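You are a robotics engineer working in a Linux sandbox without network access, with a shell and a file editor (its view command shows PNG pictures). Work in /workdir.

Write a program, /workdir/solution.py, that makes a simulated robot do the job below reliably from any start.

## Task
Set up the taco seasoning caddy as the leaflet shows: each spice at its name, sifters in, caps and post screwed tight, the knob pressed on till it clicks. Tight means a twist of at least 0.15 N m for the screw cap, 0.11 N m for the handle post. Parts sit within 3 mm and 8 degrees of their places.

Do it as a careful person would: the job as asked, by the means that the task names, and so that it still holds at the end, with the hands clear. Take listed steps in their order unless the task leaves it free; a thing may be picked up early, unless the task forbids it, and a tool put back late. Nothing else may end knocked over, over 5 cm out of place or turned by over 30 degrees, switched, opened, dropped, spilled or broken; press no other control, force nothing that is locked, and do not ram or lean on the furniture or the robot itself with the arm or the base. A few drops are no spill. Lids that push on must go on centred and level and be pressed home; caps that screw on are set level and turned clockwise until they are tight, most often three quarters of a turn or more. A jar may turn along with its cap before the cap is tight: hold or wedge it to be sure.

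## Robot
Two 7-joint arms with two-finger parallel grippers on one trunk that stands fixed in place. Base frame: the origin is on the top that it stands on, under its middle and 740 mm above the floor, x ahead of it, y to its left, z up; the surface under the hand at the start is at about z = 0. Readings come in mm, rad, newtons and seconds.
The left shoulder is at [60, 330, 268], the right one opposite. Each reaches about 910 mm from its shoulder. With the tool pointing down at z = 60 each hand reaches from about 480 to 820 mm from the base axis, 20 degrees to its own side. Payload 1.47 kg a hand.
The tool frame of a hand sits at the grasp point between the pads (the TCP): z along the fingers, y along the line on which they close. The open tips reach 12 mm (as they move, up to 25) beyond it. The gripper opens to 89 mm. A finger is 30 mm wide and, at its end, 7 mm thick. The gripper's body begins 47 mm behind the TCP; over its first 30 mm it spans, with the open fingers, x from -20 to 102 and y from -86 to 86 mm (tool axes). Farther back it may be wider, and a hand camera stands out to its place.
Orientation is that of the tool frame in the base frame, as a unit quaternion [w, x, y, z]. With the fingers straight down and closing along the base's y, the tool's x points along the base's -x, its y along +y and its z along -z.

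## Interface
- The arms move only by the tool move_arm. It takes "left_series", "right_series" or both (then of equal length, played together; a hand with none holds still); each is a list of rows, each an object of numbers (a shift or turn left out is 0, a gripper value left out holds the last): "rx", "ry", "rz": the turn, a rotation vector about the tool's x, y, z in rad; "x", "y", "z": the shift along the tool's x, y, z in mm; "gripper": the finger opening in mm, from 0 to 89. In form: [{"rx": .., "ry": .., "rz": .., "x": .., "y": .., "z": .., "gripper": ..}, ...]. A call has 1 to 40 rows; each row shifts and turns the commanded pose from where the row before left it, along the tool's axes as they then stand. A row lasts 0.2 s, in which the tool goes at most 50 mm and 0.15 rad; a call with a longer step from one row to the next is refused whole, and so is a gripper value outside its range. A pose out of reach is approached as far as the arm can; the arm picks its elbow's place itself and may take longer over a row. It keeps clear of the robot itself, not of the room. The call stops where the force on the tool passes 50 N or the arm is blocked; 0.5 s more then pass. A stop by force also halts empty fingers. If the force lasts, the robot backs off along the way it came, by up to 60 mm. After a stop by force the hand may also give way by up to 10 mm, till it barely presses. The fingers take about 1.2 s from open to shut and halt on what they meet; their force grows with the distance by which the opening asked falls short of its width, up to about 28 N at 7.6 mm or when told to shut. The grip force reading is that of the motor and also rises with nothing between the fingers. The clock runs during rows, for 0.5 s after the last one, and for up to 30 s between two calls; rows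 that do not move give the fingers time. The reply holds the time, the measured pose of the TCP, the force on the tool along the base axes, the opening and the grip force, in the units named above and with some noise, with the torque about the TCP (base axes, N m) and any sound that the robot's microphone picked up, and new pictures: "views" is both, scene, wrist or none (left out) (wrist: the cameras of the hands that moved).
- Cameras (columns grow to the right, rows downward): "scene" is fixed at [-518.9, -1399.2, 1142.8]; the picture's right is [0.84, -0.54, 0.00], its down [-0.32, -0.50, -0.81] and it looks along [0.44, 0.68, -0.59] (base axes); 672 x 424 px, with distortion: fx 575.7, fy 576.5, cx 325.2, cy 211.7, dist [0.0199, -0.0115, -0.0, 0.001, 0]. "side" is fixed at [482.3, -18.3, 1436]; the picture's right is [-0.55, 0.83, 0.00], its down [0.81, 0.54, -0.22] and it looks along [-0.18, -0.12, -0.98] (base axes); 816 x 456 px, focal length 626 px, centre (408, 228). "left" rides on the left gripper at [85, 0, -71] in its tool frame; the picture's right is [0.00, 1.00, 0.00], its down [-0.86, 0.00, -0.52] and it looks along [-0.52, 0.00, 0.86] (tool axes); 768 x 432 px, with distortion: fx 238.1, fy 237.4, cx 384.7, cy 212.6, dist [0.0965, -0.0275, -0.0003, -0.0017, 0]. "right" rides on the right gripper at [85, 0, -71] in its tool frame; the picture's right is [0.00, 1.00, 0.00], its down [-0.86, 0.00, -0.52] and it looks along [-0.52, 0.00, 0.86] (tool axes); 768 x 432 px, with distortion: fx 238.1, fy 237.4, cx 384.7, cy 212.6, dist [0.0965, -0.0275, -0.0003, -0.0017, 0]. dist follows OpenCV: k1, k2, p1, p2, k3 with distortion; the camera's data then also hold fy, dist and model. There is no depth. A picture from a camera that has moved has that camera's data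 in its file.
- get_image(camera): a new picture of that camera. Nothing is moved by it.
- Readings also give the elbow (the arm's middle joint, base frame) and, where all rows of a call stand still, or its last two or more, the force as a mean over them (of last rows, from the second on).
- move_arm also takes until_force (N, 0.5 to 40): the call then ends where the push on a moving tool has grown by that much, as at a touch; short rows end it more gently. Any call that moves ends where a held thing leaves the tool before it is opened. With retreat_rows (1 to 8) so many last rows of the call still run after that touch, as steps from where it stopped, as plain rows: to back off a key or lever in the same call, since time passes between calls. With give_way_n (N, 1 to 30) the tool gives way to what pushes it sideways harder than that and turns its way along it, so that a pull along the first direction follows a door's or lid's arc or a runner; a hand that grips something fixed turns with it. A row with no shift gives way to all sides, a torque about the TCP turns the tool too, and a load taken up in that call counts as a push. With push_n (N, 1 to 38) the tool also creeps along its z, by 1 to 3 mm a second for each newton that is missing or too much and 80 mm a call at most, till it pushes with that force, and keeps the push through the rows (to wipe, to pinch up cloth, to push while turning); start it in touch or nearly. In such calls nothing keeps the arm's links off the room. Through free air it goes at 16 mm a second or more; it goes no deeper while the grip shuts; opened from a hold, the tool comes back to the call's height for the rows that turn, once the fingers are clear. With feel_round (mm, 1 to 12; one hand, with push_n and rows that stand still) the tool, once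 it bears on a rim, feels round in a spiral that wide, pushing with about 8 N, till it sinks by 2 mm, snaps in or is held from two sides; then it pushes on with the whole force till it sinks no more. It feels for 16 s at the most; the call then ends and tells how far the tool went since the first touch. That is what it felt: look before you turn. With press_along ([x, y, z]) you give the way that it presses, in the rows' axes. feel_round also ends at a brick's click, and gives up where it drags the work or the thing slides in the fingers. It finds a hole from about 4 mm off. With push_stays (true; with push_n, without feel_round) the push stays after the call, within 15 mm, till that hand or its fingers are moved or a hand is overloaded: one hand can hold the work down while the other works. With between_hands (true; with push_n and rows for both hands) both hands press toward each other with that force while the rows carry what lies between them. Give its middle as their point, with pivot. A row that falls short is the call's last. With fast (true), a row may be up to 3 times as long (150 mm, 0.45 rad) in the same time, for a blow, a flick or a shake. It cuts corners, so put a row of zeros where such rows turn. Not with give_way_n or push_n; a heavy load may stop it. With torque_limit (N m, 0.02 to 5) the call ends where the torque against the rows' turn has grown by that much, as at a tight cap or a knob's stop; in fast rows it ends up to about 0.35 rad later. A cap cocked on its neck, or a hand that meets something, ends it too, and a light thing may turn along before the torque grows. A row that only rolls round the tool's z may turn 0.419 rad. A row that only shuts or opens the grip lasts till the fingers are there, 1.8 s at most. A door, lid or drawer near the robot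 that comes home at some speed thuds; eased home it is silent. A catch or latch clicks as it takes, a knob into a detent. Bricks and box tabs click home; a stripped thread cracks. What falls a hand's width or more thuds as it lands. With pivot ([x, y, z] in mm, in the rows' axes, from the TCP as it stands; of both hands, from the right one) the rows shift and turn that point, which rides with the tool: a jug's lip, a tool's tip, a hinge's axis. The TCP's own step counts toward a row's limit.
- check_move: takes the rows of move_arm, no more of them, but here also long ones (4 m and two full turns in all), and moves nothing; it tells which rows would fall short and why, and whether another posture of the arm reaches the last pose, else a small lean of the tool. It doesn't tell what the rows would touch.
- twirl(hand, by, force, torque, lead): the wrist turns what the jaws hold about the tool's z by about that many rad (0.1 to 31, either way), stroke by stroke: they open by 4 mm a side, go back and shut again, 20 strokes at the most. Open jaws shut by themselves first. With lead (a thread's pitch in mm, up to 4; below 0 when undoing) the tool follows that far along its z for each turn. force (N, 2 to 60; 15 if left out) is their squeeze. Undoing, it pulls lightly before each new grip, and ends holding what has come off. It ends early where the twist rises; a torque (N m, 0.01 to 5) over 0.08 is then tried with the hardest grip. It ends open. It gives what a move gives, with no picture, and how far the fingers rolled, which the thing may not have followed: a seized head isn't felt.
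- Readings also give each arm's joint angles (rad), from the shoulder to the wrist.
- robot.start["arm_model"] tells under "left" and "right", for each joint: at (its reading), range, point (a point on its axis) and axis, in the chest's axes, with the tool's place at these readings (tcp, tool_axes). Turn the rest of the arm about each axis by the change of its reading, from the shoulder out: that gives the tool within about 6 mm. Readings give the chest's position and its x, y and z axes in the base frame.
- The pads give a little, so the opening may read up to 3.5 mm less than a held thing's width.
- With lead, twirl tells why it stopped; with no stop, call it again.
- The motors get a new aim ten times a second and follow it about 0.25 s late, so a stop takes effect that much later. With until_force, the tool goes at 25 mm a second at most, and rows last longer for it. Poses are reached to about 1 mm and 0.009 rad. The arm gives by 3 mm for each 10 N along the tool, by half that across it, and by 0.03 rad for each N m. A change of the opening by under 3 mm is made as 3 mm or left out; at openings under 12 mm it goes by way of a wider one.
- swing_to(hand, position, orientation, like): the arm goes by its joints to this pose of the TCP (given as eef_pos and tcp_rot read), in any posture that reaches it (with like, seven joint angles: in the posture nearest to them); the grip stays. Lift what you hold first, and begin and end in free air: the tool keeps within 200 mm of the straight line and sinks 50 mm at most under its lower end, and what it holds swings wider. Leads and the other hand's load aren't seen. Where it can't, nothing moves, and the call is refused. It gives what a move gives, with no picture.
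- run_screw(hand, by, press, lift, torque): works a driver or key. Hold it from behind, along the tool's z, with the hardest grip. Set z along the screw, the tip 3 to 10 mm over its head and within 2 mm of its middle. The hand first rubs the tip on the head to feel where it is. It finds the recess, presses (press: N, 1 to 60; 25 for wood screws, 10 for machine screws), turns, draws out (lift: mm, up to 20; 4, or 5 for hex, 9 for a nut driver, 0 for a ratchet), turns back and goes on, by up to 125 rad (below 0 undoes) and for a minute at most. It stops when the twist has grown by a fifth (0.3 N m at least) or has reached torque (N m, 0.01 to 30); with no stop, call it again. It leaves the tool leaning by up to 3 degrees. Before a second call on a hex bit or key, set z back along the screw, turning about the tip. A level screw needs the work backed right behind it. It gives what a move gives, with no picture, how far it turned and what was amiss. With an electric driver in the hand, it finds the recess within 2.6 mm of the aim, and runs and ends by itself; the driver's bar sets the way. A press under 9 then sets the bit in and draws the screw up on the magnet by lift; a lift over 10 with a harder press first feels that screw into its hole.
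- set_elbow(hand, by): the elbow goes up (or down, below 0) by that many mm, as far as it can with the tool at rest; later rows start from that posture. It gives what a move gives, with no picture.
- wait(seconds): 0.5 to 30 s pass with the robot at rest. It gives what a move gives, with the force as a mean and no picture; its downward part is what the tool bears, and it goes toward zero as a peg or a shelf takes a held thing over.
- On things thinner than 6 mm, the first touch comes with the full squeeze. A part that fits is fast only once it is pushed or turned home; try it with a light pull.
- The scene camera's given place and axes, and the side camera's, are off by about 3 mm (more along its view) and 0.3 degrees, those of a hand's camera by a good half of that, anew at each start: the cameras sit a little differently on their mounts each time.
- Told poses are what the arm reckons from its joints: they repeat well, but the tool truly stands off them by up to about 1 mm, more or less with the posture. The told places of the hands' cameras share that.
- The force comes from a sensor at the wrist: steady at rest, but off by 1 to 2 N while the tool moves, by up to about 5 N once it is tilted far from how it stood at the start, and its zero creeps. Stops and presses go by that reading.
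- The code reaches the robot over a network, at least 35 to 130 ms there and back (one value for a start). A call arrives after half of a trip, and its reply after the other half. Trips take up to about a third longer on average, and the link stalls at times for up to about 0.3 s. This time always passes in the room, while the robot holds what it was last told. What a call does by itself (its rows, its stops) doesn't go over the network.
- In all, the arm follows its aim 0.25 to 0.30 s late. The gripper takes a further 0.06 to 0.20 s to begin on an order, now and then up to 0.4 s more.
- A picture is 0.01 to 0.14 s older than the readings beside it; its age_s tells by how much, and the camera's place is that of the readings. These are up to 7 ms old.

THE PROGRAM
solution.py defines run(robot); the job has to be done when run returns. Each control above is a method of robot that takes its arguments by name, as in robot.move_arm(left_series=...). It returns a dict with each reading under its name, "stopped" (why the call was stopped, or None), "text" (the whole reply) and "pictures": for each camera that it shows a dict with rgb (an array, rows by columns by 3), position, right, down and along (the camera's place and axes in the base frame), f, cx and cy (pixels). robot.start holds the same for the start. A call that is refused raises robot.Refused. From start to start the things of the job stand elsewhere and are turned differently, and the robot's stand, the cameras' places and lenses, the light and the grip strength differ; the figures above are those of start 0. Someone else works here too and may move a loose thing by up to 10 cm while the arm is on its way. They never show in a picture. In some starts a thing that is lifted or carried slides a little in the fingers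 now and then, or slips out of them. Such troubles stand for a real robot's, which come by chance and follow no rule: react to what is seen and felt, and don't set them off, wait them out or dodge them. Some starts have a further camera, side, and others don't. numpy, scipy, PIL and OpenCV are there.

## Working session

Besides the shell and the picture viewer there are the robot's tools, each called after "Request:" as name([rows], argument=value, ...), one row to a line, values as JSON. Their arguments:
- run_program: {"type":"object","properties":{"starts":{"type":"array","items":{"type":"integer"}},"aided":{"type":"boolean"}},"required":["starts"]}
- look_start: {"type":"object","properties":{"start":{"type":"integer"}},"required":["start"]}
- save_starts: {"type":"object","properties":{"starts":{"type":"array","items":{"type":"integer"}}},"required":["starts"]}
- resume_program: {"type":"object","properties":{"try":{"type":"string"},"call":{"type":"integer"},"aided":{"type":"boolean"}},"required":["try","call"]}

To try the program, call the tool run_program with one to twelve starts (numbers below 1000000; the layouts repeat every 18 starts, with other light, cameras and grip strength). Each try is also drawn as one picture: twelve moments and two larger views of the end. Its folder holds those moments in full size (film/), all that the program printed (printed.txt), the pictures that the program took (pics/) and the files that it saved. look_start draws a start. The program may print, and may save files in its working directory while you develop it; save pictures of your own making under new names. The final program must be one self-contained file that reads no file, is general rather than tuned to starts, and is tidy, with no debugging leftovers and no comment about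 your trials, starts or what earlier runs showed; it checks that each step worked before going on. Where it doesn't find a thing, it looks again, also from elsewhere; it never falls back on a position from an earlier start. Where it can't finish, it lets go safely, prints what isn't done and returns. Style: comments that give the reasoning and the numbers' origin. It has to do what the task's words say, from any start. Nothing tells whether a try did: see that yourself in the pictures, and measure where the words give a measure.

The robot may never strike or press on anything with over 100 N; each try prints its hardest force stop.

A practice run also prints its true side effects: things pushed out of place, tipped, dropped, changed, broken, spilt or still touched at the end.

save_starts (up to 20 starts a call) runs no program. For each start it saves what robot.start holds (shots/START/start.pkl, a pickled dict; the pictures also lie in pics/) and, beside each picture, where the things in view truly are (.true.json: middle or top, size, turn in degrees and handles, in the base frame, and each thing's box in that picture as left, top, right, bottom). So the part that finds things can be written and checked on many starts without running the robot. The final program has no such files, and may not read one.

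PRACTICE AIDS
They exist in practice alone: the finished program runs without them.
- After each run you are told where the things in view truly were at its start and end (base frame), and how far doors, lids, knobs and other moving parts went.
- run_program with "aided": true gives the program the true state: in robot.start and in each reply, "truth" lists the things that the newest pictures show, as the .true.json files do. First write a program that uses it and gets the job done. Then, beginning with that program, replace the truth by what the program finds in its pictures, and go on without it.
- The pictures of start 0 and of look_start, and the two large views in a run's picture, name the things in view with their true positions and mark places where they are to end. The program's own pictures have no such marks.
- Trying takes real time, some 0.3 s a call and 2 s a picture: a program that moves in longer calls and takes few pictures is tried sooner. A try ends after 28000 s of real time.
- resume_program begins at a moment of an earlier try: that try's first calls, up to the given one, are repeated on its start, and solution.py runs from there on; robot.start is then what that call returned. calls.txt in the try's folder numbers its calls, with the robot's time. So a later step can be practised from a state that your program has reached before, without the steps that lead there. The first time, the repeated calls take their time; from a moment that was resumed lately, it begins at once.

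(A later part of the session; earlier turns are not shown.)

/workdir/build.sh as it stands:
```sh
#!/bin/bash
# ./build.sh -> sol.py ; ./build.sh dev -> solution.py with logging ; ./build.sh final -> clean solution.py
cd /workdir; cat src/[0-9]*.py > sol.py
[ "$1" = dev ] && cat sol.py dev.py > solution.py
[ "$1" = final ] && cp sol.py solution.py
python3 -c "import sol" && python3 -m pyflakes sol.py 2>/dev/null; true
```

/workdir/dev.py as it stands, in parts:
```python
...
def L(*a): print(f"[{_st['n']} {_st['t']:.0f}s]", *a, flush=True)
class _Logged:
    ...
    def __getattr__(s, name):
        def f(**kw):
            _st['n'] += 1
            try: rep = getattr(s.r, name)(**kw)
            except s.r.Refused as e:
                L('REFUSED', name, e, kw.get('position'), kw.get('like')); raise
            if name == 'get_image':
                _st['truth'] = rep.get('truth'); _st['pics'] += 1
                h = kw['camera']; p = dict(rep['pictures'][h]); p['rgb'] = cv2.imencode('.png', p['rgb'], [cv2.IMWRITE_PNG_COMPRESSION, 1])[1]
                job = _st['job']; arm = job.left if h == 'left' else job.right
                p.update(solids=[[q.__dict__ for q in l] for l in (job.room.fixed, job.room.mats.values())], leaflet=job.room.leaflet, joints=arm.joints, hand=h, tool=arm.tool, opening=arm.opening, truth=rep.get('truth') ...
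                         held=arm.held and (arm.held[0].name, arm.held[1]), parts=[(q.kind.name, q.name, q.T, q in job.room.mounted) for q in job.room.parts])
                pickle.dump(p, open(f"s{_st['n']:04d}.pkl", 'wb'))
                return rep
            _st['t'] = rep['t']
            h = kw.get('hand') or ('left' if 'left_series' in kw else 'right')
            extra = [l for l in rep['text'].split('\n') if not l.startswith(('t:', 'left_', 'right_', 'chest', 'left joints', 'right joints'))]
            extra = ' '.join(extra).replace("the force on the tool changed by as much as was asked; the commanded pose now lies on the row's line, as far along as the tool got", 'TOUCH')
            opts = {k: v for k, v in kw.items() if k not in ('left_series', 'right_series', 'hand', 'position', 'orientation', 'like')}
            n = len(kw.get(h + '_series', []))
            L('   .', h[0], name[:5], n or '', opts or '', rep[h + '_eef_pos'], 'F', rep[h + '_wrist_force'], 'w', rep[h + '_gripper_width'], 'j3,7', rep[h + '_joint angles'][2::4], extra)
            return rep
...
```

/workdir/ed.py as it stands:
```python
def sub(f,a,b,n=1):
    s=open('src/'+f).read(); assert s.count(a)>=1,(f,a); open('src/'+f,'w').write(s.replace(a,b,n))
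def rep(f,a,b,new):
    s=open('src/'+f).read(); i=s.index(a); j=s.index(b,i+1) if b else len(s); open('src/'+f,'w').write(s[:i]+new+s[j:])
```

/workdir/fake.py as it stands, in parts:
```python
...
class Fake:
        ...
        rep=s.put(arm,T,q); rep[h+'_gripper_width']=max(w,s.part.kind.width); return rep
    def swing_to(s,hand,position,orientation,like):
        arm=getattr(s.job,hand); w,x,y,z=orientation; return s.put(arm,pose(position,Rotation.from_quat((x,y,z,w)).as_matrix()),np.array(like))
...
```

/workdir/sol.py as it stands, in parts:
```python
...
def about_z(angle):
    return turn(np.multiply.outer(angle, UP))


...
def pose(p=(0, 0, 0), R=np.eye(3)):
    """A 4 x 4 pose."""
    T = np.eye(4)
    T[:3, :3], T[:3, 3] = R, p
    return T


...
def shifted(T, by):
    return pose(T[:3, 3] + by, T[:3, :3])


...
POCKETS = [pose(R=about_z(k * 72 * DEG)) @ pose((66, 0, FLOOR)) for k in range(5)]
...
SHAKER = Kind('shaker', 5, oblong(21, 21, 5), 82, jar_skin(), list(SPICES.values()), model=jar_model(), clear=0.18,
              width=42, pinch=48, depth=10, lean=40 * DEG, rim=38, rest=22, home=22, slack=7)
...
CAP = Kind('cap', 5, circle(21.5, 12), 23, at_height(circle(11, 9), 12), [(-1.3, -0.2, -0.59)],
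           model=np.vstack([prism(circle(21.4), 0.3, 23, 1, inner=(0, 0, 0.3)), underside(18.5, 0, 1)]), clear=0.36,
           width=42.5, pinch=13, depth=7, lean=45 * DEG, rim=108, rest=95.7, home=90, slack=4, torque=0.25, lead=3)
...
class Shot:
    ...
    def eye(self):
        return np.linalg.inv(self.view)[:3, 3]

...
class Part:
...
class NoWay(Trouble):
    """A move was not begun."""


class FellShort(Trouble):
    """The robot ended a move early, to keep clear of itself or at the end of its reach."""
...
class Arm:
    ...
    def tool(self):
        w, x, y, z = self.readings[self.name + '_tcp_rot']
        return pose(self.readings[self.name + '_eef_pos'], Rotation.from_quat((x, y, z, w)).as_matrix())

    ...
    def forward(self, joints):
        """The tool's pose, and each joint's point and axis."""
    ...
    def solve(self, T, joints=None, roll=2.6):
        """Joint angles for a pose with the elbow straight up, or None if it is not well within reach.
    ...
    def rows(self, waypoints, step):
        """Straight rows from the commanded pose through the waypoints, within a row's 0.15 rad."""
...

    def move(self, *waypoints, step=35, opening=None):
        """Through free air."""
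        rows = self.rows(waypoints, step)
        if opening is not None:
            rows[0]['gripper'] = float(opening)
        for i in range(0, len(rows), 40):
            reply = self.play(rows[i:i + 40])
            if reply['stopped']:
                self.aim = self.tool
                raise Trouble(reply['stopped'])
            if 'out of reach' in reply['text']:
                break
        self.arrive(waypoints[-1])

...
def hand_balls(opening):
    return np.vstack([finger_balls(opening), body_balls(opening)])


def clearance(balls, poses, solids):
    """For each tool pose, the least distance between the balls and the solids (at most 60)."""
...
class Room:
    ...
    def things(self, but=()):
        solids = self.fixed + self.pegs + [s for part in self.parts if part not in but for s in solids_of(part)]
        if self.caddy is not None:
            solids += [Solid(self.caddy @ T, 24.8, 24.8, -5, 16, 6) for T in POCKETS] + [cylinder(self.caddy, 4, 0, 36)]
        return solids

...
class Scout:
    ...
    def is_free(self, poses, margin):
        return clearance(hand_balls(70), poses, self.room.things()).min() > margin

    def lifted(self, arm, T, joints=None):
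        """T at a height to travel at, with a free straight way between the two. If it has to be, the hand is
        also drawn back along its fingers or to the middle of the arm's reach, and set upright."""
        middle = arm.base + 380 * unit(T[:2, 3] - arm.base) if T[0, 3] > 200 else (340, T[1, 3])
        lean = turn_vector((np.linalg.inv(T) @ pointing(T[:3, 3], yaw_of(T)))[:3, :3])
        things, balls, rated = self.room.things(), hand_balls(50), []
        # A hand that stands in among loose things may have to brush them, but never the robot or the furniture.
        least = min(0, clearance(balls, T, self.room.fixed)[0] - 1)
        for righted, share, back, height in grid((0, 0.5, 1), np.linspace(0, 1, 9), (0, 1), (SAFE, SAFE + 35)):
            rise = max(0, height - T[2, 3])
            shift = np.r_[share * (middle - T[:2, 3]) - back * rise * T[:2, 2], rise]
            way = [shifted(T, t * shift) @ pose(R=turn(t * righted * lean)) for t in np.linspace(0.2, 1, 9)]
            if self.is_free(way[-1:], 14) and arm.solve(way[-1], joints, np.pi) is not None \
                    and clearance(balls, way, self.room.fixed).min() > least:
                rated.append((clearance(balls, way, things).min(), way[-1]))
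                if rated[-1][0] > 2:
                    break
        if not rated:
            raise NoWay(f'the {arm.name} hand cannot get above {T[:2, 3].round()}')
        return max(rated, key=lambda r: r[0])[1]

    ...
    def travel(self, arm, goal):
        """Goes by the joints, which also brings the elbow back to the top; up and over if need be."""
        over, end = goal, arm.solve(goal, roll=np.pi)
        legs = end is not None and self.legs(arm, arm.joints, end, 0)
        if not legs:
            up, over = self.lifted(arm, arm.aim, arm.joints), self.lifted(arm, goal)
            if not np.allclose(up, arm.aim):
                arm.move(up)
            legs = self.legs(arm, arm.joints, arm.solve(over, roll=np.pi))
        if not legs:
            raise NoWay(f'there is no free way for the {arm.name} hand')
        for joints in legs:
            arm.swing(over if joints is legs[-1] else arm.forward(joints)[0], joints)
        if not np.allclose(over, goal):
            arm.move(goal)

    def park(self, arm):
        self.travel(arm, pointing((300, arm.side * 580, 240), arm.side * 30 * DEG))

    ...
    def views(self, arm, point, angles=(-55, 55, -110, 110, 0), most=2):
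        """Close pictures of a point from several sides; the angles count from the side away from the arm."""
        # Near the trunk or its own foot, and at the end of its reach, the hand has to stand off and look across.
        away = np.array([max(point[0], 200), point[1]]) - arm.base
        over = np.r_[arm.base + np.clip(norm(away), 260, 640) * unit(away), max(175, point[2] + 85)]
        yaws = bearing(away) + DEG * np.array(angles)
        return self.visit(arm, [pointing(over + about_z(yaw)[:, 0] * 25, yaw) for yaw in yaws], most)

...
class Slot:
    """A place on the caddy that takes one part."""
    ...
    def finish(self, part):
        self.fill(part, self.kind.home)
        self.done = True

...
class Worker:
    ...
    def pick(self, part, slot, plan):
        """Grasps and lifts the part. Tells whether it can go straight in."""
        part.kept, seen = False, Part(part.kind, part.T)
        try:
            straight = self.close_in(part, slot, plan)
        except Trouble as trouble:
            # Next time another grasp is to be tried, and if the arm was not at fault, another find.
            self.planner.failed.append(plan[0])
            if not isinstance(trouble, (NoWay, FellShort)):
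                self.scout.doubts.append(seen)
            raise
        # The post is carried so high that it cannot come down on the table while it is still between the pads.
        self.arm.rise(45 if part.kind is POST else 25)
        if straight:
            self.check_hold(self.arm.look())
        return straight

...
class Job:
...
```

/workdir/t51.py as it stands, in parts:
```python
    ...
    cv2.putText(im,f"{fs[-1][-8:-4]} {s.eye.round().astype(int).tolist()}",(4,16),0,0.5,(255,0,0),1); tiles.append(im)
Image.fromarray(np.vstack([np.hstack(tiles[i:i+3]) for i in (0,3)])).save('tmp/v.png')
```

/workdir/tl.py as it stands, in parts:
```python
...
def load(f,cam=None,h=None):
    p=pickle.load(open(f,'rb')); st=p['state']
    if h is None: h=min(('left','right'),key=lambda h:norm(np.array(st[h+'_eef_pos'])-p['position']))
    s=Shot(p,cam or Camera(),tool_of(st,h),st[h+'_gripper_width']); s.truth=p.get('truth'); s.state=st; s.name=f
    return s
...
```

Request:
run_program(starts=[679944,755263,487649,737115,301582,411343,711124], aided=false)

```text
start 679944: the program ran to its end; ended at 959 s after 478 calls; force stops 0; side effects: none; picture: runs/024_start679944/film.png
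truly, at the start (base frame, mm): chilli shaker middle [494.0, 205.0, 46.0], turned 45.0 degrees; cumin shaker middle [189.0, 279.0, 41.0], turned 136.0 degrees; paprika shaker middle [190.0, 167.0, 41.0], turned 90.0 degrees; garlic shaker middle [315.0, 216.0, 48.0], turned 70.0 degrees; oregano shaker middle [465.0, 122.0, 48.0], turned 113.0 degrees; sifter insert middle [256.0, -391.0, 14.0], turned 49.0 degrees; sifter insert middle [174.0, -248.0, 7.0], turned 87.0 degrees; sifter insert middle [270.0, -312.0, 14.0], turned 3.0 degrees; sifter insert middle [313.0, -247.0, 14.0], turned 90.0 degrees; sifter insert middle [317.0, -315.0, 14.0], turned -90.0 degrees; screw cap middle [383.0, -240.0, 19.0], turned -90.0 degrees; screw cap middle [383.0, -315.0, 19.0], turned -90.0 degrees; screw cap middle [370.0, -417.0, 19.0], turned -162.0 degrees; screw cap middle [448.0, -240.0, 19.0], turned -90.0 degrees; screw cap middle [469.0, -320.0, 19.0], turned -86.0 degrees; handle post middle [440.0, 290.0, 76.0], turned -90.0 degrees
truly, at the end (base frame, mm): chilli shaker middle [279.0, -50.0, 63.0], turned -1.0 degrees; cumin shaker middle [325.0, -113.0, 63.0], turned 70.0 degrees; paprika shaker middle [399.0, -89.0, 63.0], turned 52.0 degrees; garlic shaker middle [399.0, -11.0, 63.0], turned 123.0 degrees; oregano shaker middle [325.0, 13.0, 63.0], turned 107.0 degrees; sifter insert middle [399.0, -11.0, 103.0], turned 52.0 degrees; sifter insert middle [325.0, 12.0, 103.0], turned 91.0 degrees; sifter insert middle [325.0, -113.0, 103.0], turned -2.0 degrees; sifter insert middle [280.0, -50.0, 103.0], turned 87.0 degrees; sifter insert middle [399.0, -88.0, 103.0], turned -99.0 degrees; screw cap middle [279.0, -50.0, 102.0], turned 164.0 degrees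; screw cap middle [325.0, -113.0, 102.0], turned 163.0 degrees; screw cap middle [399.0, -11.0, 102.0], turned 100.0 degrees; screw cap middle [399.0, -89.0, 102.0], turned 160.0 degrees; screw cap middle [325.0, 13.0, 102.0], turned 177.0 degrees; handle post middle [345.0, -50.0, 91.0], turned 56.0 degrees
The caddy is set up.

start 755263: the program ran to its end; ended at 964 s after 479 calls; force stops 0; side effects: none; picture: runs/024_start755263/film.png
truly, at the start (base frame, mm): chilli shaker middle [385.0, 330.0, 48.0], turned -1.0 degrees; cumin shaker middle [170.0, 336.0, 41.0], turned 104.0 degrees; paprika shaker middle [307.0, 157.0, 48.0], turned -170.0 degrees; garlic shaker middle [193.0, 184.0, 44.0], turned 26.0 degrees; oregano shaker middle [454.0, 268.0, 48.0], turned -153.0 degrees; sifter insert middle [228.0, -186.0, 14.0], turned -177.0 degrees; sifter insert middle [173.0, -168.0, 7.0], turned -23.0 degrees; sifter insert middle [287.0, -325.0, 14.0], turned -115.0 degrees; sifter insert middle [317.0, -190.0, 14.0], turned -90.0 degrees; sifter insert middle [294.0, -258.0, 14.0], turned 33.0 degrees; screw cap middle [383.0, -190.0, 19.0], turned -90.0 degrees; screw cap middle [383.0, -265.0, 19.0], turned -90.0 degrees; screw cap middle [383.0, -340.0, 19.0], turned -90.0 degrees; screw cap middle [481.0, -179.0, 19.0], turned 9.0 degrees; screw cap middle [448.0, -265.0, 19.0], turned -90.0 degrees; handle post middle [440.0, 340.0, 76.0], turned -90.0 degrees
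truly, at the end (base frame, mm): chilli shaker middle [279.0, 0.0, 63.0], turned -1.0 degrees; cumin shaker middle [325.0, -63.0, 63.0], turned -19.0 degrees; paprika shaker middle [398.0, -39.0, 63.0], turned 142.0 degrees; garlic shaker middle [399.0, 39.0, 63.0], turned 34.0 degrees; oregano shaker middle [325.0, 63.0, 63.0], turned -162.0 degrees; sifter insert middle [399.0, 39.0, 103.0], turned -173.0 degrees; sifter insert middle [325.0, 63.0, 103.0], turned -19.0 degrees; sifter insert middle [325.0, -63.0, 103.0], turned -121.0 degrees; sifter insert middle [279.0, 0.0, 103.0], turned -94.0 degrees; sifter insert middle [399.0, -39.0, 103.0], turned 23.0 degrees; screw cap middle [325.0, -63.0, 102.0], turned 170.0 degrees; screw cap middle [399.0, 39.0, 102.0], turned 171.0 degrees; screw cap middle [279.0, 0.0, 102.0], turned 176.0 degrees; screw cap middle [325.0, 63.0, 102.0], turned -91.0 degrees; screw cap middle [398.0, -39.0, 102.0], turned 161.0 degrees; handle post middle [345.0, 0.0, 91.0], turned 37.0 degrees
The caddy is set up.

start 487649: the program ran to its end; ended at 1191 s after 593 calls; force stops 0; side effects: none; picture: runs/024_start487649/film.png
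truly, at the start (base frame, mm): chilli shaker middle [404.0, 256.0, 48.0], turned 89.0 degrees; cumin shaker middle [245.0, 242.0, 48.0], turned 49.0 degrees; paprika shaker middle [177.0, 60.0, 41.0], turned 176.0 degrees; garlic shaker middle [263.0, 98.0, 48.0], turned 47.0 degrees; oregano shaker middle [478.0, 145.0, 48.0], turned 162.0 degrees; sifter insert middle [279.0, -293.0, 14.0], turned -92.0 degrees; sifter insert middle [243.0, -348.0, 14.0], turned 30.0 degrees; sifter insert middle [252.0, -440.0, 14.0], turned -90.0 degrees; sifter insert middle [175.0, -355.0, 7.0], turned -113.0 degrees; sifter insert middle [174.0, -273.0, 7.0], turned 157.0 degrees; screw cap middle [383.0, -290.0, 19.0], turned -90.0 degrees; screw cap middle [383.0, -365.0, 19.0], turned -90.0 degrees; screw cap middle [319.0, -473.0, 19.0], turned -119.0 degrees; screw cap middle [448.0, -290.0, 19.0], turned -90.0 degrees; screw cap middle [457.0, -417.0, 19.0], turned -22.0 degrees; handle post middle [462.0, 238.0, 76.0], turned -91.0 degrees
truly, at the end (base frame, mm): chilli shaker middle [279.0, -100.0, 63.0], turned -2.0 degrees; cumin shaker middle [325.0, -163.0, 63.0], turned 70.0 degrees; paprika shaker middle [398.0, -139.0, 63.0], turned 143.0 degrees; garlic shaker middle [399.0, -61.0, 63.0], turned 34.0 degrees; oregano shaker middle [325.0, -37.0, 63.0], turned -164.0 degrees; sifter insert middle [399.0, -139.0, 103.0], turned -100.0 degrees; sifter insert middle [280.0, -100.0, 103.0], turned 27.0 degrees; sifter insert middle [324.0, -163.0, 103.0], turned -92.0 degrees; sifter insert middle [324.0, -36.0, 103.0], turned -112.0 degrees; sifter insert middle [399.0, -61.0, 103.0], turned 145.0 degrees; screw cap middle [398.0, -139.0, 102.0], turned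 159.0 degrees; screw cap middle [325.0, -163.0, 102.0], turned 164.0 degrees; screw cap middle [325.0, -37.0, 102.0], turned -143.0 degrees; screw cap middle [279.0, -100.0, 102.0], turned 168.0 degrees; screw cap middle [399.0, -61.0, 102.0], turned -119.0 degrees; handle post middle [345.0, -100.0, 91.0], turned -68.0 degrees
the CHILLI slipped in the fingers; looking again
the sifter is not where it was seen; looking again
the fingers shut to 0 mm, which is not the width of the sifter; looking again
The caddy is set up.

start 737115: the program ran to its end; ended at 1215 s after 592 calls; force stops 0; side effects: none; picture: runs/024_start737115/film.png
truly, at the start (base frame, mm): chilli shaker middle [416.0, 487.0, 48.0], turned 52.0 degrees; cumin shaker middle [270.0, 540.0, 48.0], turned -92.0 degrees; paprika shaker middle [328.0, 475.0, 48.0], turned 43.0 degrees; garlic shaker middle [164.0, 488.0, 41.0], turned -33.0 degrees; oregano shaker middle [457.0, 393.0, 48.0], turned -146.0 degrees; sifter insert middle [252.0, 38.0, 14.0], turned 107.0 degrees; sifter insert middle [172.0, -36.0, 7.0], turned -61.0 degrees; sifter insert middle [284.0, -128.0, 14.0], turned -30.0 degrees; sifter insert middle [313.0, 46.0, 14.0], turned 95.0 degrees; sifter insert middle [317.0, -65.0, 14.0], turned -90.0 degrees; screw cap middle [383.0, 10.0, 19.0], turned -90.0 degrees; screw cap middle [383.0, -65.0, 19.0], turned -90.0 degrees; screw cap middle [352.0, -162.0, 19.0], turned -179.0 degrees; screw cap middle [463.0, 12.0, 19.0], turned 109.0 degrees; screw cap middle [448.0, -65.0, 19.0], turned -90.0 degrees; handle post middle [440.0, 543.0, 76.0], turned -89.0 degrees
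truly, at the end (base frame, mm): chilli shaker middle [279.0, 202.0, 63.0], turned 88.0 degrees; cumin shaker middle [323.0, 139.0, 63.0], turned 159.0 degrees; paprika shaker middle [397.0, 162.0, 63.0], turned 53.0 degrees; garlic shaker middle [398.0, 239.0, 63.0], turned -55.0 degrees; oregano shaker middle [325.0, 264.0, 63.0], turned -165.0 degrees; sifter insert middle [398.0, 239.0, 103.0], turned 113.0 degrees; sifter insert middle [325.0, 265.0, 103.0], turned -61.0 degrees; sifter insert middle [279.0, 202.0, 103.0], turned -32.0 degrees; sifter insert middle [323.0, 140.0, 103.0], turned 89.0 degrees; sifter insert middle [398.0, 162.0, 103.0], turned -83.0 degrees; screw cap middle [398.0, 239.0, 102.0], turned 175.0 degrees; screw cap middle [279.0, 202.0, 102.0], turned 168.0 degrees; screw cap middle [397.0, 162.0, 102.0], turned 102.0 degrees; screw cap middle [323.0, 139.0, 102.0], turned 3.0 degrees; screw cap middle [325.0, 264.0, 102.0], turned -159.0 degrees; handle post middle [344.0, 202.0, 91.0], turned 28.0 degrees
the CHILLI is not where it was seen; looking again
the OREGANO slipped in the fingers; looking again
the cap was set down for a better grasp; looking again
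The caddy is set up.

start 301582: the program ran to its end; ended at 1313 s after 658 calls; force stops 0; side effects: none; picture: runs/024_start301582/film.png
truly, at the start (base frame, mm): chilli shaker middle [439.0, 295.0, 48.0], turned -57.0 degrees; cumin shaker middle [175.0, 426.0, 41.0], turned -47.0 degrees; paprika shaker middle [282.0, 370.0, 48.0], turned -72.0 degrees; garlic shaker middle [206.0, 308.0, 45.0], turned -76.0 degrees; oregano shaker middle [407.0, 378.0, 48.0], turned -129.0 degrees; sifter insert middle [240.0, -55.0, 14.0], turned 17.0 degrees; sifter insert middle [248.0, -132.0, 14.0], turned 98.0 degrees; sifter insert middle [303.0, -221.0, 14.0], turned 13.0 degrees; sifter insert middle [245.0, -234.0, 14.0], turned 29.0 degrees; sifter insert middle [317.0, -165.0, 14.0], turned -90.0 degrees; screw cap middle [383.0, -90.0, 19.0], turned -90.0 degrees; screw cap middle [383.0, -165.0, 19.0], turned -90.0 degrees; screw cap middle [373.0, -293.0, 16.0], turned -36.0 degrees; screw cap middle [448.0, -90.0, 19.0], turned -90.0 degrees; screw cap middle [461.0, -159.0, 19.0], turned -118.0 degrees; handle post middle [441.0, 456.0, 76.0], turned -89.0 degrees
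truly, at the end (base frame, mm): chilli shaker middle [279.0, 100.0, 63.0], turned -92.0 degrees; cumin shaker middle [325.0, 37.0, 63.0], turned -110.0 degrees; paprika shaker middle [399.0, 61.0, 63.0], turned -37.0 degrees; garlic shaker middle [399.0, 139.0, 63.0], turned 35.0 degrees; oregano shaker middle [325.0, 163.0, 63.0], turned -164.0 degrees; sifter insert middle [399.0, 138.0, 103.0], turned 17.0 degrees; sifter insert middle [325.0, 38.0, 103.0], turned 93.0 degrees; sifter insert middle [278.0, 101.0, 103.0], turned 11.0 degrees; sifter insert middle [325.0, 162.0, 104.0], turned 20.0 degrees; sifter insert middle [399.0, 61.0, 103.0], turned -93.0 degrees; screw cap middle [399.0, 61.0, 102.0], turned 166.0 degrees; screw cap middle [279.0, 100.0, 102.0], turned 169.0 degrees; screw cap middle [325.0, 163.0, 102.0], turned -64.0 degrees; screw cap middle [399.0, 139.0, 102.0], turned 174.0 degrees; screw cap middle [325.0, 37.0, 102.0], turned 150.0 degrees; handle post middle [345.0, 100.0, 91.0], turned 76.0 degrees
the GARLIC does not sit right; looking again
the GARLIC was set down for a better grasp; looking again
the GARLIC was set down for a better grasp; looking again
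the sifter is not where it was seen; looking again
the post has slid in the fingers; looking again
The caddy is set up.

start 411343: the program ran to its end; ended at 949 s after 489 calls; force stops 0; side effects: none; picture: runs/024_start411343/film.png
truly, at the start (base frame, mm): chilli shaker middle [324.0, 392.0, 48.0], turned 112.0 degrees; cumin shaker middle [139.0, 411.0, 41.0], turned -173.0 degrees; paprika shaker middle [233.0, 353.0, 48.0], turned 13.0 degrees; garlic shaker middle [152.0, 237.0, 45.0], turned -102.0 degrees; oregano shaker middle [418.0, 309.0, 48.0], turned 39.0 degrees; sifter insert middle [191.0, -121.0, 14.0], turned -46.0 degrees; sifter insert middle [126.0, -154.0, 7.0], turned -118.0 degrees; sifter insert middle [202.0, -290.0, 14.0], turned -90.0 degrees; sifter insert middle [267.0, -140.0, 14.0], turned -90.0 degrees; sifter insert middle [263.0, -244.0, 14.0], turned -94.0 degrees; screw cap middle [333.0, -140.0, 19.0], turned -90.0 degrees; screw cap middle [333.0, -215.0, 19.0], turned -90.0 degrees; screw cap middle [313.0, -366.0, 12.0], turned 80.0 degrees; screw cap middle [398.0, -140.0, 19.0], turned -90.0 degrees; screw cap middle [398.0, -215.0, 19.0], turned -90.0 degrees; handle post middle [390.0, 390.0, 76.0], turned -90.0 degrees
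truly, at the end (base frame, mm): chilli shaker middle [229.0, 50.0, 63.0], turned -3.0 degrees; cumin shaker middle [274.0, -12.0, 63.0], turned 71.0 degrees; paprika shaker middle [349.0, 12.0, 63.0], turned 53.0 degrees; garlic shaker middle [349.0, 89.0, 63.0], turned -57.0 degrees; oregano shaker middle [275.0, 113.0, 63.0], turned 17.0 degrees; sifter insert middle [349.0, 89.0, 103.0], turned -47.0 degrees; sifter insert middle [276.0, 113.0, 103.0], turned -117.0 degrees; sifter insert middle [274.0, -12.0, 103.0], turned -96.0 degrees; sifter insert middle [349.0, 12.0, 103.0], turned -96.0 degrees; sifter insert middle [229.0, 51.0, 103.0], turned -99.0 degrees; screw cap middle [274.0, -12.0, 102.0], turned 168.0 degrees; screw cap middle [349.0, 12.0, 102.0], turned 167.0 degrees; screw cap middle [275.0, 113.0, 102.0], turned -17.0 degrees; screw cap middle [349.0, 89.0, 102.0], turned 176.0 degrees; screw cap middle [229.0, 50.0, 102.0], turned -178.0 degrees; handle post middle [295.0, 50.0, 91.0], turned 57.0 degrees
The caddy is set up.

start 711124: the program ran to its end; ended at 916 s after 563 calls; force stops 0; side effects: none; picture: runs/024_start711124/film.png
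truly, at the start (base frame, mm): chilli shaker middle [393.0, 328.0, 48.0], turned -105.0 degrees; cumin shaker middle [313.0, 326.0, 48.0], turned -16.0 degrees; paprika shaker middle [171.0, 187.0, 41.0], turned -88.0 degrees; garlic shaker middle [286.0, 254.0, 48.0], turned -156.0 degrees; oregano shaker middle [462.0, 173.0, 48.0], turned -51.0 degrees; sifter insert middle [174.0, -221.0, 7.0], turned 153.0 degrees; sifter insert middle [246.0, -288.0, 14.0], turned -173.0 degrees; sifter insert middle [313.0, -318.0, 14.0], turned -119.0 degrees; sifter insert middle [279.0, -218.0, 14.0], turned -179.0 degrees; sifter insert middle [317.0, -265.0, 14.0], turned -90.0 degrees; screw cap middle [383.0, -190.0, 19.0], turned -90.0 degrees; screw cap middle [383.0, -265.0, 19.0], turned -90.0 degrees; screw cap middle [383.0, -340.0, 19.0], turned -90.0 degrees; screw cap middle [479.0, -191.0, 19.0], turned 165.0 degrees; screw cap middle [492.0, -272.0, 17.0], turned -166.0 degrees; handle post middle [468.0, 330.0, 76.0], turned -94.0 degrees
truly, at the end (base frame, mm): chilli shaker middle [279.0, 0.0, 63.0], turned -90.0 degrees; cumin shaker middle [325.0, -62.0, 63.0], turned -109.0 degrees; paprika shaker middle [398.0, -39.0, 63.0], turned -128.0 degrees; garlic shaker middle [398.0, 39.0, 63.0], turned -145.0 degrees; oregano shaker middle [325.0, 63.0, 63.0], turned -71.0 degrees; sifter insert middle [325.0, 63.0, 104.0], turned 158.0 degrees; sifter insert middle [399.0, 39.0, 103.0], turned -169.0 degrees; sifter insert middle [324.0, -62.0, 104.0], turned -117.0 degrees; sifter insert middle [279.0, 1.0, 103.0], turned -179.0 degrees; sifter insert middle [399.0, -38.0, 103.0], turned -98.0 degrees; screw cap middle [398.0, -39.0, 102.0],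 turned 176.0 degrees; screw cap middle [325.0, -62.0, 102.0], turned 176.0 degrees; screw cap middle [279.0, 0.0, 102.0], turned 173.0 degrees; screw cap middle [398.0, 39.0, 102.0], turned 71.0 degrees; screw cap middle [325.0, 63.0, 107.0], turned -170.0 degrees; handle post middle [468.0, 330.0, 76.0], turned -94.0 degrees
the cap was set down for a better grasp; looking again
the right hand fell 44 mm short; looking again
the right hand fell 44 mm short; looking again
the right hand fell 44 mm short; looking again
the right hand fell 44 mm short; looking again
the right hand fell 44 mm short; looking again
the right hand fell 44 mm short; looking again
the right hand fell 44 mm short; looking again
the right hand fell 44 mm short; looking again
the right hand fell 44 mm short; looking again
the right hand fell 44 mm short; looking again
the right hand fell 44 mm short; looking again
the right hand fell 44 mm short; looking again
the right hand fell 44 mm short; looking again
the right hand fell 44 mm short; looking again
the right hand fell 44 mm short; looking again
the right hand fell 44 mm short; looking again
the right hand fell 44 mm short; looking again
the right hand fell 44 mm short; looking again
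the right hand fell 44 mm short; looking again
the right hand fell 44 mm short; looking again
the right hand fell 44 mm short; looking again
the right hand fell 44 mm short; looking again
the right hand fell 44 mm short; looking again
the right hand fell 44 mm short; looking again
the right hand fell 44 mm short; looking again
the right hand fell 44 mm short; looking again
the right hand fell 44 mm short; looking again
Stopped: the right hand fell 44 mm short
Stopped: the right hand fell 44 mm short
Not done: cap of OREGANO, post, knob
```

```bash
cd /workdir; ls runs/024_start711124 runs/024_start711124/pics | head -12; wc -l runs/024_start711124/calls.txt; sed -n '395,470p' runs/024_start711124/calls.txt | cut -c1-260
```

```text
runs/024_start711124:
calls.txt
film
film.png
pics
printed.txt
solution.py

runs/024_start711124/pics:
000_left.json
000_left.png
000_right.json
563 runs/024_start711124/calls.txt
395 741.2 s get_image
396 743.3 s move_arm
397 743.3 s get_image
398 744.5 s move_arm
399 747.1 s move_arm
400 747.2 s get_image
401 749.2 s move_arm
402 750.4 s move_arm
403 756.4 s move_arm
404 758.2 s move_arm
405 759.2 s move_arm
406 760.6 s move_arm
407 761.8 s move_arm
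408 763.5 s move_arm
409 763.6 s get_image
410 764.6 s move_arm
411 768.8 s swing_to
412 769.7 s move_arm
413 769.8 s get_image
414 770.8 s move_arm
415 772.6 s swing_to
416 774.4 s swing_to
417 775.2 s move_arm
418 775.3 s get_image
419 778.0 s swing_to
420 778.1 s get_image
421 779.4 s swing_to
422 779.5 s get_image
423 780.7 s swing_to
424 780.8 s get_image
425 782.2 s swing_to
426 782.3 s get_image
427 783.7 s swing_to
428 783.7 s get_image
429 787.2 s swing_to
430 787.2 s get_image
431 790.1 s swing_to
432 790.2 s get_image
433 801.5 s swing_to
434 801.6 s get_image
435 803.6 s move_arm
436 803.7 s get_image
437 804.6 s move_arm
438 807.0 s move_arm
439 807.1 s get_image
440 809.0 s move_arm
441 810.2 s move_arm
442 810.3 s get_image
443 819.2 s move_arm
444 819.3 s get_image
445 820.3 s move_arm
446 822.0 s move_arm
447 839.5 s move_arm
448 841.1 s move_arm
449 842.1 s move_arm
450 843.5 s move_arm
451 843.6 s get_image
452 844.5 s move_arm
453 845.7 s move_arm
454 846.5 s move_arm
455 846.5 s get_image
456 847.4 s move_arm
457 848.6 s move_arm
458 849.4 s move_arm
459 849.4 s get_image
460 850.3 s move_arm
461 851.5 s move_arm
462 852.2 s move_arm
463 852.3 s get_image
464 853.1 s move_arm
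465 854.0 s move_arm
466 854.7 s move_arm
467 854.9 s get_image
468 855.8 s move_arm
469 856.6 s move_arm
470 857.4 s move_arm
```

View /workdir/runs/024_start711124/film.png

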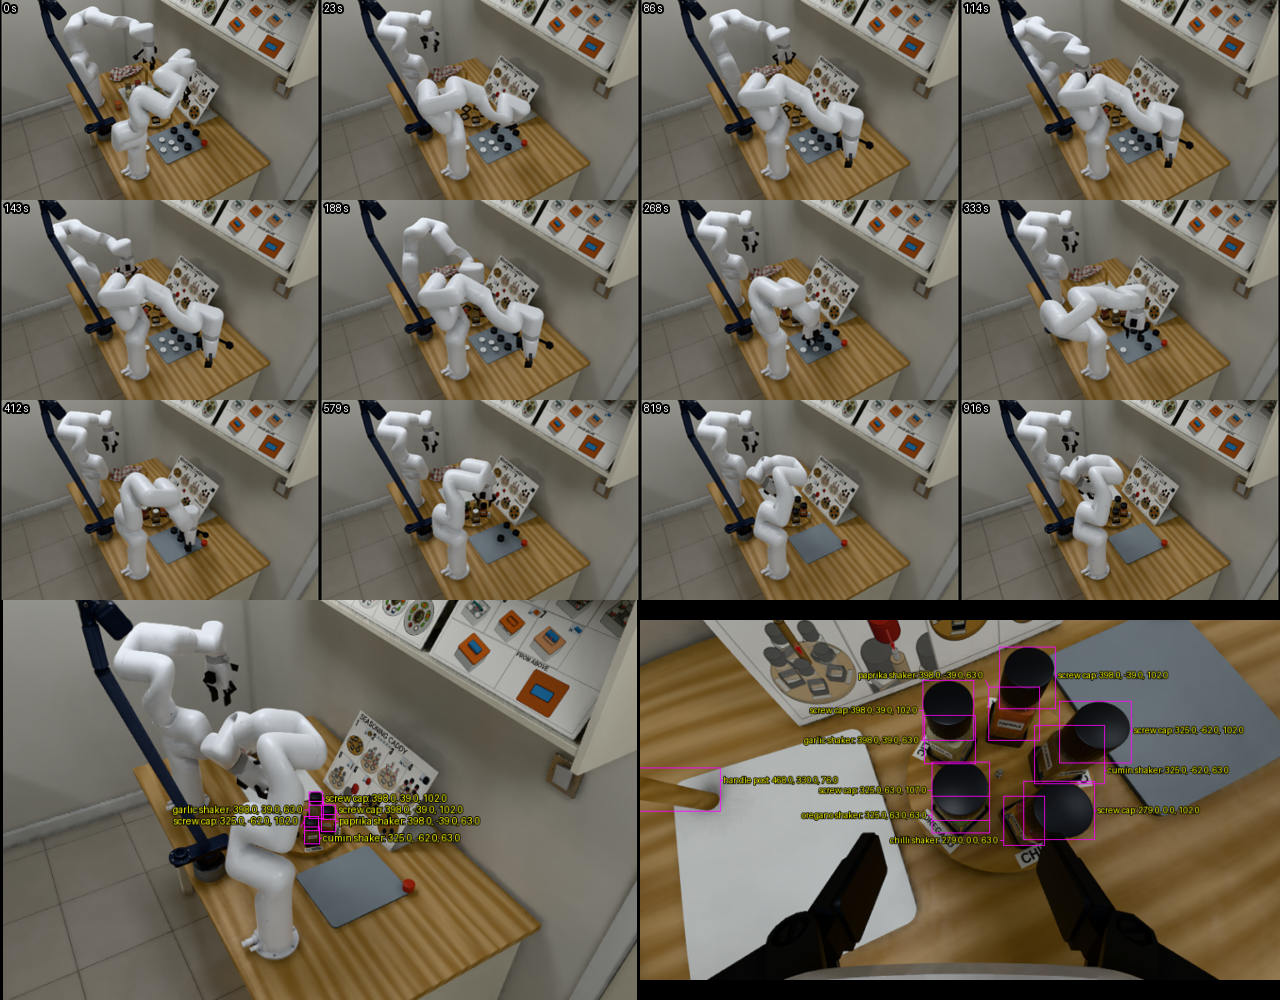

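```bash
cd /workdir && ls runs/024_start711124/pics | grep json | tail -42 | head -12 | tr '\n' ' '; cp solution.py tmp/final_024.py; cat sol.py > solution.py; cat >> solution.py <<'E'

import pickle
def run(robot):
    np.set_printoptions(suppress=True, precision=2, linewidth=200)
    st = dict(robot.start); print(list(st))
    if 'arm_model' not in st: robot.start['arm_model'] = pickle.load(open('/workdir/shots/0/start.pkl', 'rb'))['arm_model']
    job = Job(robot); arm = job.right
    pickle.dump({k: v for k, v in robot.start.items() if k != 'pictures'}, open('state.pkl', 'wb'))
    print(st['text']); print(arm.tool, arm.joints, arm.forward(arm.joints)[1], job.left.forward(job.left.joints)[1])
    for name, shift in (('up', (0, 0, 60)), ('fwd', (60, 0, 0)), ('right', (0, -60, 0)), ('upfwd', (60, 0, 60)), ('upright', (0, -60, 60))):
        r = robot.check_move(right_series=arm.rows([shifted(arm.aim, shift)], 20)); print(name, r['text'][:600])
E
```

```text
457_right.json 463_right.json 465_right.json 467_right.json 469_right.json 471_right.json 473_right.json 475_right.json 477_right.json 479_right.json 481_right.json 484_right.json 
```

Request:
resume_program(try="024_start711124", call=452, aided=true)

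```text
start 711124: the program ran to its end; ended at 845 s after 5 calls; force stops 0; side effects: none; picture: runs/025_start711124/film.png
truly, at the start (base frame, mm): chilli shaker middle [393.0, 328.0, 48.0], turned -105.0 degrees; cumin shaker middle [313.0, 326.0, 48.0], turned -16.0 degrees; paprika shaker middle [171.0, 187.0, 41.0], turned -88.0 degrees; garlic shaker middle [286.0, 254.0, 48.0], turned -156.0 degrees; oregano shaker middle [462.0, 173.0, 48.0], turned -51.0 degrees; sifter insert middle [174.0, -221.0, 7.0], turned 153.0 degrees; sifter insert middle [246.0, -288.0, 14.0], turned -173.0 degrees; sifter insert middle [313.0, -318.0, 14.0], turned -119.0 degrees; sifter insert middle [279.0, -218.0, 14.0], turned -179.0 degrees; sifter insert middle [317.0, -265.0, 14.0], turned -90.0 degrees; screw cap middle [383.0, -190.0, 19.0], turned -90.0 degrees; screw cap middle [383.0, -265.0, 19.0], turned -90.0 degrees; screw cap middle [383.0, -340.0, 19.0], turned -90.0 degrees; screw cap middle [479.0, -191.0, 19.0], turned 165.0 degrees; screw cap middle [492.0, -272.0, 17.0], turned -166.0 degrees; handle post middle [468.0, 330.0, 76.0], turned -94.0 degrees
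truly, at the end (base frame, mm): chilli shaker middle [279.0, 0.0, 63.0], turned -90.0 degrees; cumin shaker middle [325.0, -62.0, 63.0], turned -109.0 degrees; paprika shaker middle [398.0, -39.0, 63.0], turned -128.0 degrees; garlic shaker middle [398.0, 39.0, 63.0], turned -145.0 degrees; oregano shaker middle [325.0, 63.0, 63.0], turned -71.0 degrees; sifter insert middle [325.0, 63.0, 104.0], turned 158.0 degrees; sifter insert middle [399.0, 39.0, 103.0], turned -169.0 degrees; sifter insert middle [324.0, -62.0, 104.0], turned -117.0 degrees; sifter insert middle [279.0, 1.0, 103.0], turned -179.0 degrees; sifter insert middle [399.0, -38.0, 103.0], turned -98.0 degrees; screw cap middle [398.0, -39.0, 102.0], turned 176.0 degrees; screw cap middle [325.0, -62.0, 102.0], turned 176.0 degrees; screw cap middle [279.0, 0.0, 102.0], turned 173.0 degrees; screw cap middle [398.0, 39.0, 102.0], turned 71.0 degrees; screw cap middle [325.0, 63.0, 107.0], turned -170.0 degrees; handle post middle [468.0, 330.0, 76.0], turned -94.0 degrees
['stopped', 'text', 't', 'left_eef_pos', 'left_tcp_rot', 'left_wrist_force', 'left_torque', 'left_gripper_width', 'left_gripper_force', 'left_joint angles', 'left_elbow', 'right_eef_pos', 'right_tcp_rot', 'right_wrist_force', 'right_torque', 'right_gripper_width', 'right_gripper_force', 'right_joint angles', 'right_elbow', 'right hand out of reach, approached as far as the arm can', "right joints allow a turn about the tool's z of", 'chest position', 'chest axes', 'truth', 'pictures', 'arm_model']
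t: 844.5
left_eef_pos: [300.1, 580.3, 239.8]
left_tcp_rot: [0.0, 0.966, 0.257, -0.001]
left_wrist_force: [-0.4, -0.2, -0.2]
left_torque: [0.03, -0.06, 0.01]
left_gripper_width: 51.2
left_gripper_force: 0.1
left_joint angles: [-0.768, -0.426, -0.033, 2.419, -0.016, 1.148, -0.271]
left_elbow: [6.1, 280.2, 556.9]
right_eef_pos: [275.5, 84.7, 151.1]
right_tcp_rot: [0.083, 0.901, -0.202, 0.374]
right_wrist_force: [0.1, 0.1, -0.3]
right_torque: [0.0, -0.05, -0.05]
right_gripper_width: 51.7
right_gripper_force: 0.0
right_joint angles: [0.562, 0.419, 0.96, 2.037, -1.051, 1.461, 2.45]
right_elbow: [160.9, -216.0, 523.9]
right hand out of reach, approached as far as the arm can: row 1 (row 1: the arm would meet the other arm; short by 21.0 mm and 0.0 rad)
right joints allow a turn about the tool's z of: [0.524, -5.585]
chest position: [0.0, 0.1, 268.1]
chest axes: [[1.0, 0.0, 0.0], [0.0, 1.0, 0.0], [0.0, 0.0, 1.0]]
[[  0.64  -0.43   0.64 275.5 ]
 [ -0.3   -0.9   -0.3   84.7 ]
 [  0.71  -0.    -0.71 151.1 ]
 [  0.     0.     0.     1.  ]] [ 0.56  0.42  0.96  2.04 -1.05  1.46  2.45] [[  60.   -329.9   268.1 ]
 [  60.   -329.9   268.1 ]
 [ 160.86 -266.33  535.72]
 [ 161.26 -215.25  523.54]
 [ 134.47   97.76  366.61]
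 [ 134.47   97.76  366.61]
 [ 179.85  129.95  256.7 ]] [[ 60.   330.1  268.1 ]
 [ 60.   330.1  268.1 ]
 [-27.06 245.97 534.92]
 [  6.07 280.42 556.59]
 [247.   526.22 486.91]
 [247.   526.22 486.91]
 [300.39 580.34 389.93]]
up right hand would fall short: row 1, 2, 3, 4 (row 1: the arm would meet the other arm; short by 15.0 mm and 0.0 rad; another posture of the arm reaches the last pose)
fwd every row is in reach
right every row is in reach
upfwd every row is in reach
upright every row is in reach
```

```bash
cd /workdir && python3 - <<'E'
from ed import *
sub('40_arm.py','''    """A move was not begun."""


class FellShort(Trouble):''','''    """The arm cannot get where it is wanted."""


class FellShort(NoWay):''')
sub('40_arm.py','''    def move(self, *waypoints, step=35, opening=None):''','''    def can_go(self, T):
        """Asks the robot, which knows its elbow's way and its own bulk better than solve does."""
        return 'fall short' not in self.robot.check_move(**{self.name + '_series': self.rows([T], 35)})['text']

    def move(self, *waypoints, step=35, opening=None):''')
sub('80_work.py','not isinstance(trouble, (NoWay, FellShort))','not isinstance(trouble, NoWay)')
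sub('70_look.py','''    def lifted(self, arm, T, joints=None):''','''    def lifted(self, arm, T):''')
sub('70_look.py','''        things, balls, rated = self.room.things(), hand_balls(50), []
''','''        things, balls, rated, leaving = self.room.things(), hand_balls(50), [], T is arm.aim
''')
sub('70_look.py','''            if self.is_free(way[-1:], 14) and arm.solve(way[-1], joints, np.pi) is not None \\
                    and clearance(balls, way, self.room.fixed).min() > least:''','''            if self.is_free(way[-1:], 14) and arm.solve(way[-1], arm.joints if leaving else None, np.pi) is not None \\
                    and clearance(balls, way, self.room.fixed).min() > least and (not leaving or arm.can_go(way[-1])):''')
sub('70_look.py','self.lifted(arm, arm.aim, arm.joints), self','self.lifted(arm, arm.aim), self')
s=open('fake.py').read()
s=s.replace("    def swing_to(s,","    def check_move(s,**k): return {'text':'every row is in reach'}\n    def swing_to(s,"); open('fake.py','w').write(s)
s=open('dev.py').read()
s=s.replace("            if name == 'get_image':","            if name == 'check_move':\n                if 'fall short' in rep['text']: L('check', rep['text'][:150])\n                return rep\n            if name == 'get_image':"); open('dev.py','w').write(s)
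E
./build.sh; grep -n "lifted(" sol.py; cat sol.py > solution.py; cat >> solution.py <<'E'

def run(robot):
    np.set_printoptions(suppress=True, precision=2, linewidth=200)
    job = Job(robot); arm = job.right; room = job.room
    room.caddy = pose((345, 0, 0), about_z(np.pi))
    for k in range(5):
        a = Slot(room, SHAKER, 'j', POCKETS[k]); a.finish(Part(SHAKER, np.eye(4))); Slot(room, CAP, 'c', POCKETS[k], a).finish(Part(CAP, np.eye(4)))
    mv = arm.move
    def move(*a, **k): mv(*a, **k); print('moved', arm.tool[:3, 3])
    arm.move = move
    print(len(job.scout.views(arm, arm.tool[:3, 3] * (1, 1, 0))), arm.tool[:3, 3], arm.joints)
    job.scout.park(arm); print(arm.tool[:3, 3])
E
```

```text
1291:    def lifted(self, arm, T):
1332:            up, over = self.lifted(arm, arm.aim), self.lifted(arm, goal)
1566:            high = scout.lifted(arm, hover)
1613:        scout.travel(arm, scout.lifted(arm, backed(T, 80)))
```

Request:
resume_program(try="024_start711124", call=452, aided=false)

```text
start 711124: the program ran to its end; ended at 858 s after 11 calls; force stops 0; side effects: none; picture: runs/026_start711124/film.png
truly, at the start (base frame, mm): chilli shaker middle [393.0, 328.0, 48.0], turned -105.0 degrees; cumin shaker middle [313.0, 326.0, 48.0], turned -16.0 degrees; paprika shaker middle [171.0, 187.0, 41.0], turned -88.0 degrees; garlic shaker middle [286.0, 254.0, 48.0], turned -156.0 degrees; oregano shaker middle [462.0, 173.0, 48.0], turned -51.0 degrees; sifter insert middle [174.0, -221.0, 7.0], turned 153.0 degrees; sifter insert middle [246.0, -288.0, 14.0], turned -173.0 degrees; sifter insert middle [313.0, -318.0, 14.0], turned -119.0 degrees; sifter insert middle [279.0, -218.0, 14.0], turned -179.0 degrees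; sifter insert middle [317.0, -265.0, 14.0], turned -90.0 degrees; screw cap middle [383.0, -190.0, 19.0], turned -90.0 degrees; screw cap middle [383.0, -265.0, 19.0], turned -90.0 degrees; screw cap middle [383.0, -340.0, 19.0], turned -90.0 degrees; screw cap middle [479.0, -191.0, 19.0], turned 165.0 degrees; screw cap middle [492.0, -272.0, 17.0], turned -166.0 degrees; handle post middle [468.0, 330.0, 76.0], turned -94.0 degrees
truly, at the end (base frame, mm): chilli shaker middle [279.0, 0.0, 63.0], turned -90.0 degrees; cumin shaker middle [325.0, -62.0, 63.0], turned -109.0 degrees; paprika shaker middle [398.0, -39.0, 63.0], turned -128.0 degrees; garlic shaker middle [398.0, 39.0, 63.0], turned -145.0 degrees; oregano shaker middle [325.0, 63.0, 63.0], turned -71.0 degrees; screw cap middle [398.0, -39.0, 102.0], turned 176.0 degrees; screw cap middle [325.0, -62.0, 102.0], turned 176.0 degrees; screw cap middle [279.0, 0.0, 102.0], turned 173.0 degrees; screw cap middle [398.0, 39.0, 102.0], turned 71.0 degrees; screw cap middle [325.0, 63.0, 107.0], turned -170.0 degrees; handle post middle [468.0, 330.0, 76.0], turned -94.0 degrees; handle knob middle [484.0, -365.0, 19.0], turned 121.0 degrees; checked tea towel middle [367.0, 535.0, 24.0], its own corners [[403.0, 485.0, 1.0], [246.0, 552.0, 1.0], [292.0, 468.0, 1.0], [553.0, 600.0, 1.0]], 17% lying open; prep board middle [350.0, -265.0, 4.0], turned -90.0 degrees; prep board middle [373.0, 261.0, 9.0], turned -94.0 degrees
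moved [270.5  75.6 194.3]
moved [300.8  87.9 175.5]
2 [264.6 106.7 175.4] [ 1.09  0.1   0.04  2.08 -0.    0.96 -0.92]
[ 299.4 -580.4  240.2]
```

```bash
cd /workdir && python3 - <<'E'
from ed import *
sub('70_look.py','    def lifted(self, arm, T):','    def lifted(self, arm, T, leaving=False):')
sub('70_look.py',"things, balls, rated, leaving = self.room.things(), hand_balls(50), [], T is arm.aim","things, balls, rated = self.room.things(), hand_balls(50), []")
sub('70_look.py','self.lifted(arm, arm.aim), self','self.lifted(arm, arm.aim, leaving=True), self')
E
./build.sh final; ls runs/024_start679944/film; cat > ends.py <<'E'
# montage: the caddy at the end of each run, from the scene camera
import sys,glob,json,numpy as np,cv2,re
tiles=[]
for d in sys.argv[1:]:
    f=sorted(glob.glob(d+'/film/*'))
    im=cv2.imread(d+'/film.png'); big=im[600:,:640]
    m=(big[...,0]>200)&(big[...,2]>200)&(big[...,1]<60); ys,xs=np.nonzero(m)
    cx,cy=(int(np.median(xs)),int(np.median(ys))) if len(xs) else (320,200)
    last=[x for x in f if x.endswith('.png')]
    src=cv2.imread([x for x in last if 'scene' in x or True][-1]); 
    k=src.shape[1]/636
    M=np.array([[3/k,0,200-3*cx],[0,3/k,200-3*cy]],float); t=cv2.warpAffine(src,M,(400,400),flags=cv2.INTER_CUBIC)
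    cv2.putText(t,d.split('start')[-1],(4,16),0,0.55,(0,255,255),1); tiles.append(t)
while len(tiles)%4: tiles.append(tiles[0]*0)
cv2.imwrite('tmp/v.png',np.vstack([np.hstack(tiles[i:i+4]) for i in range(0,len(tiles),4)]))
E
python3 ends.py runs/024_start*
```

```text
00_0s.png
01_22s.png
02_81s.png
03_108s.png
04_141s.png
05_207s.png
06_259s.png
07_363s.png
08_487s.png
09_632s.png
10_909s.png
11_959s.png
```

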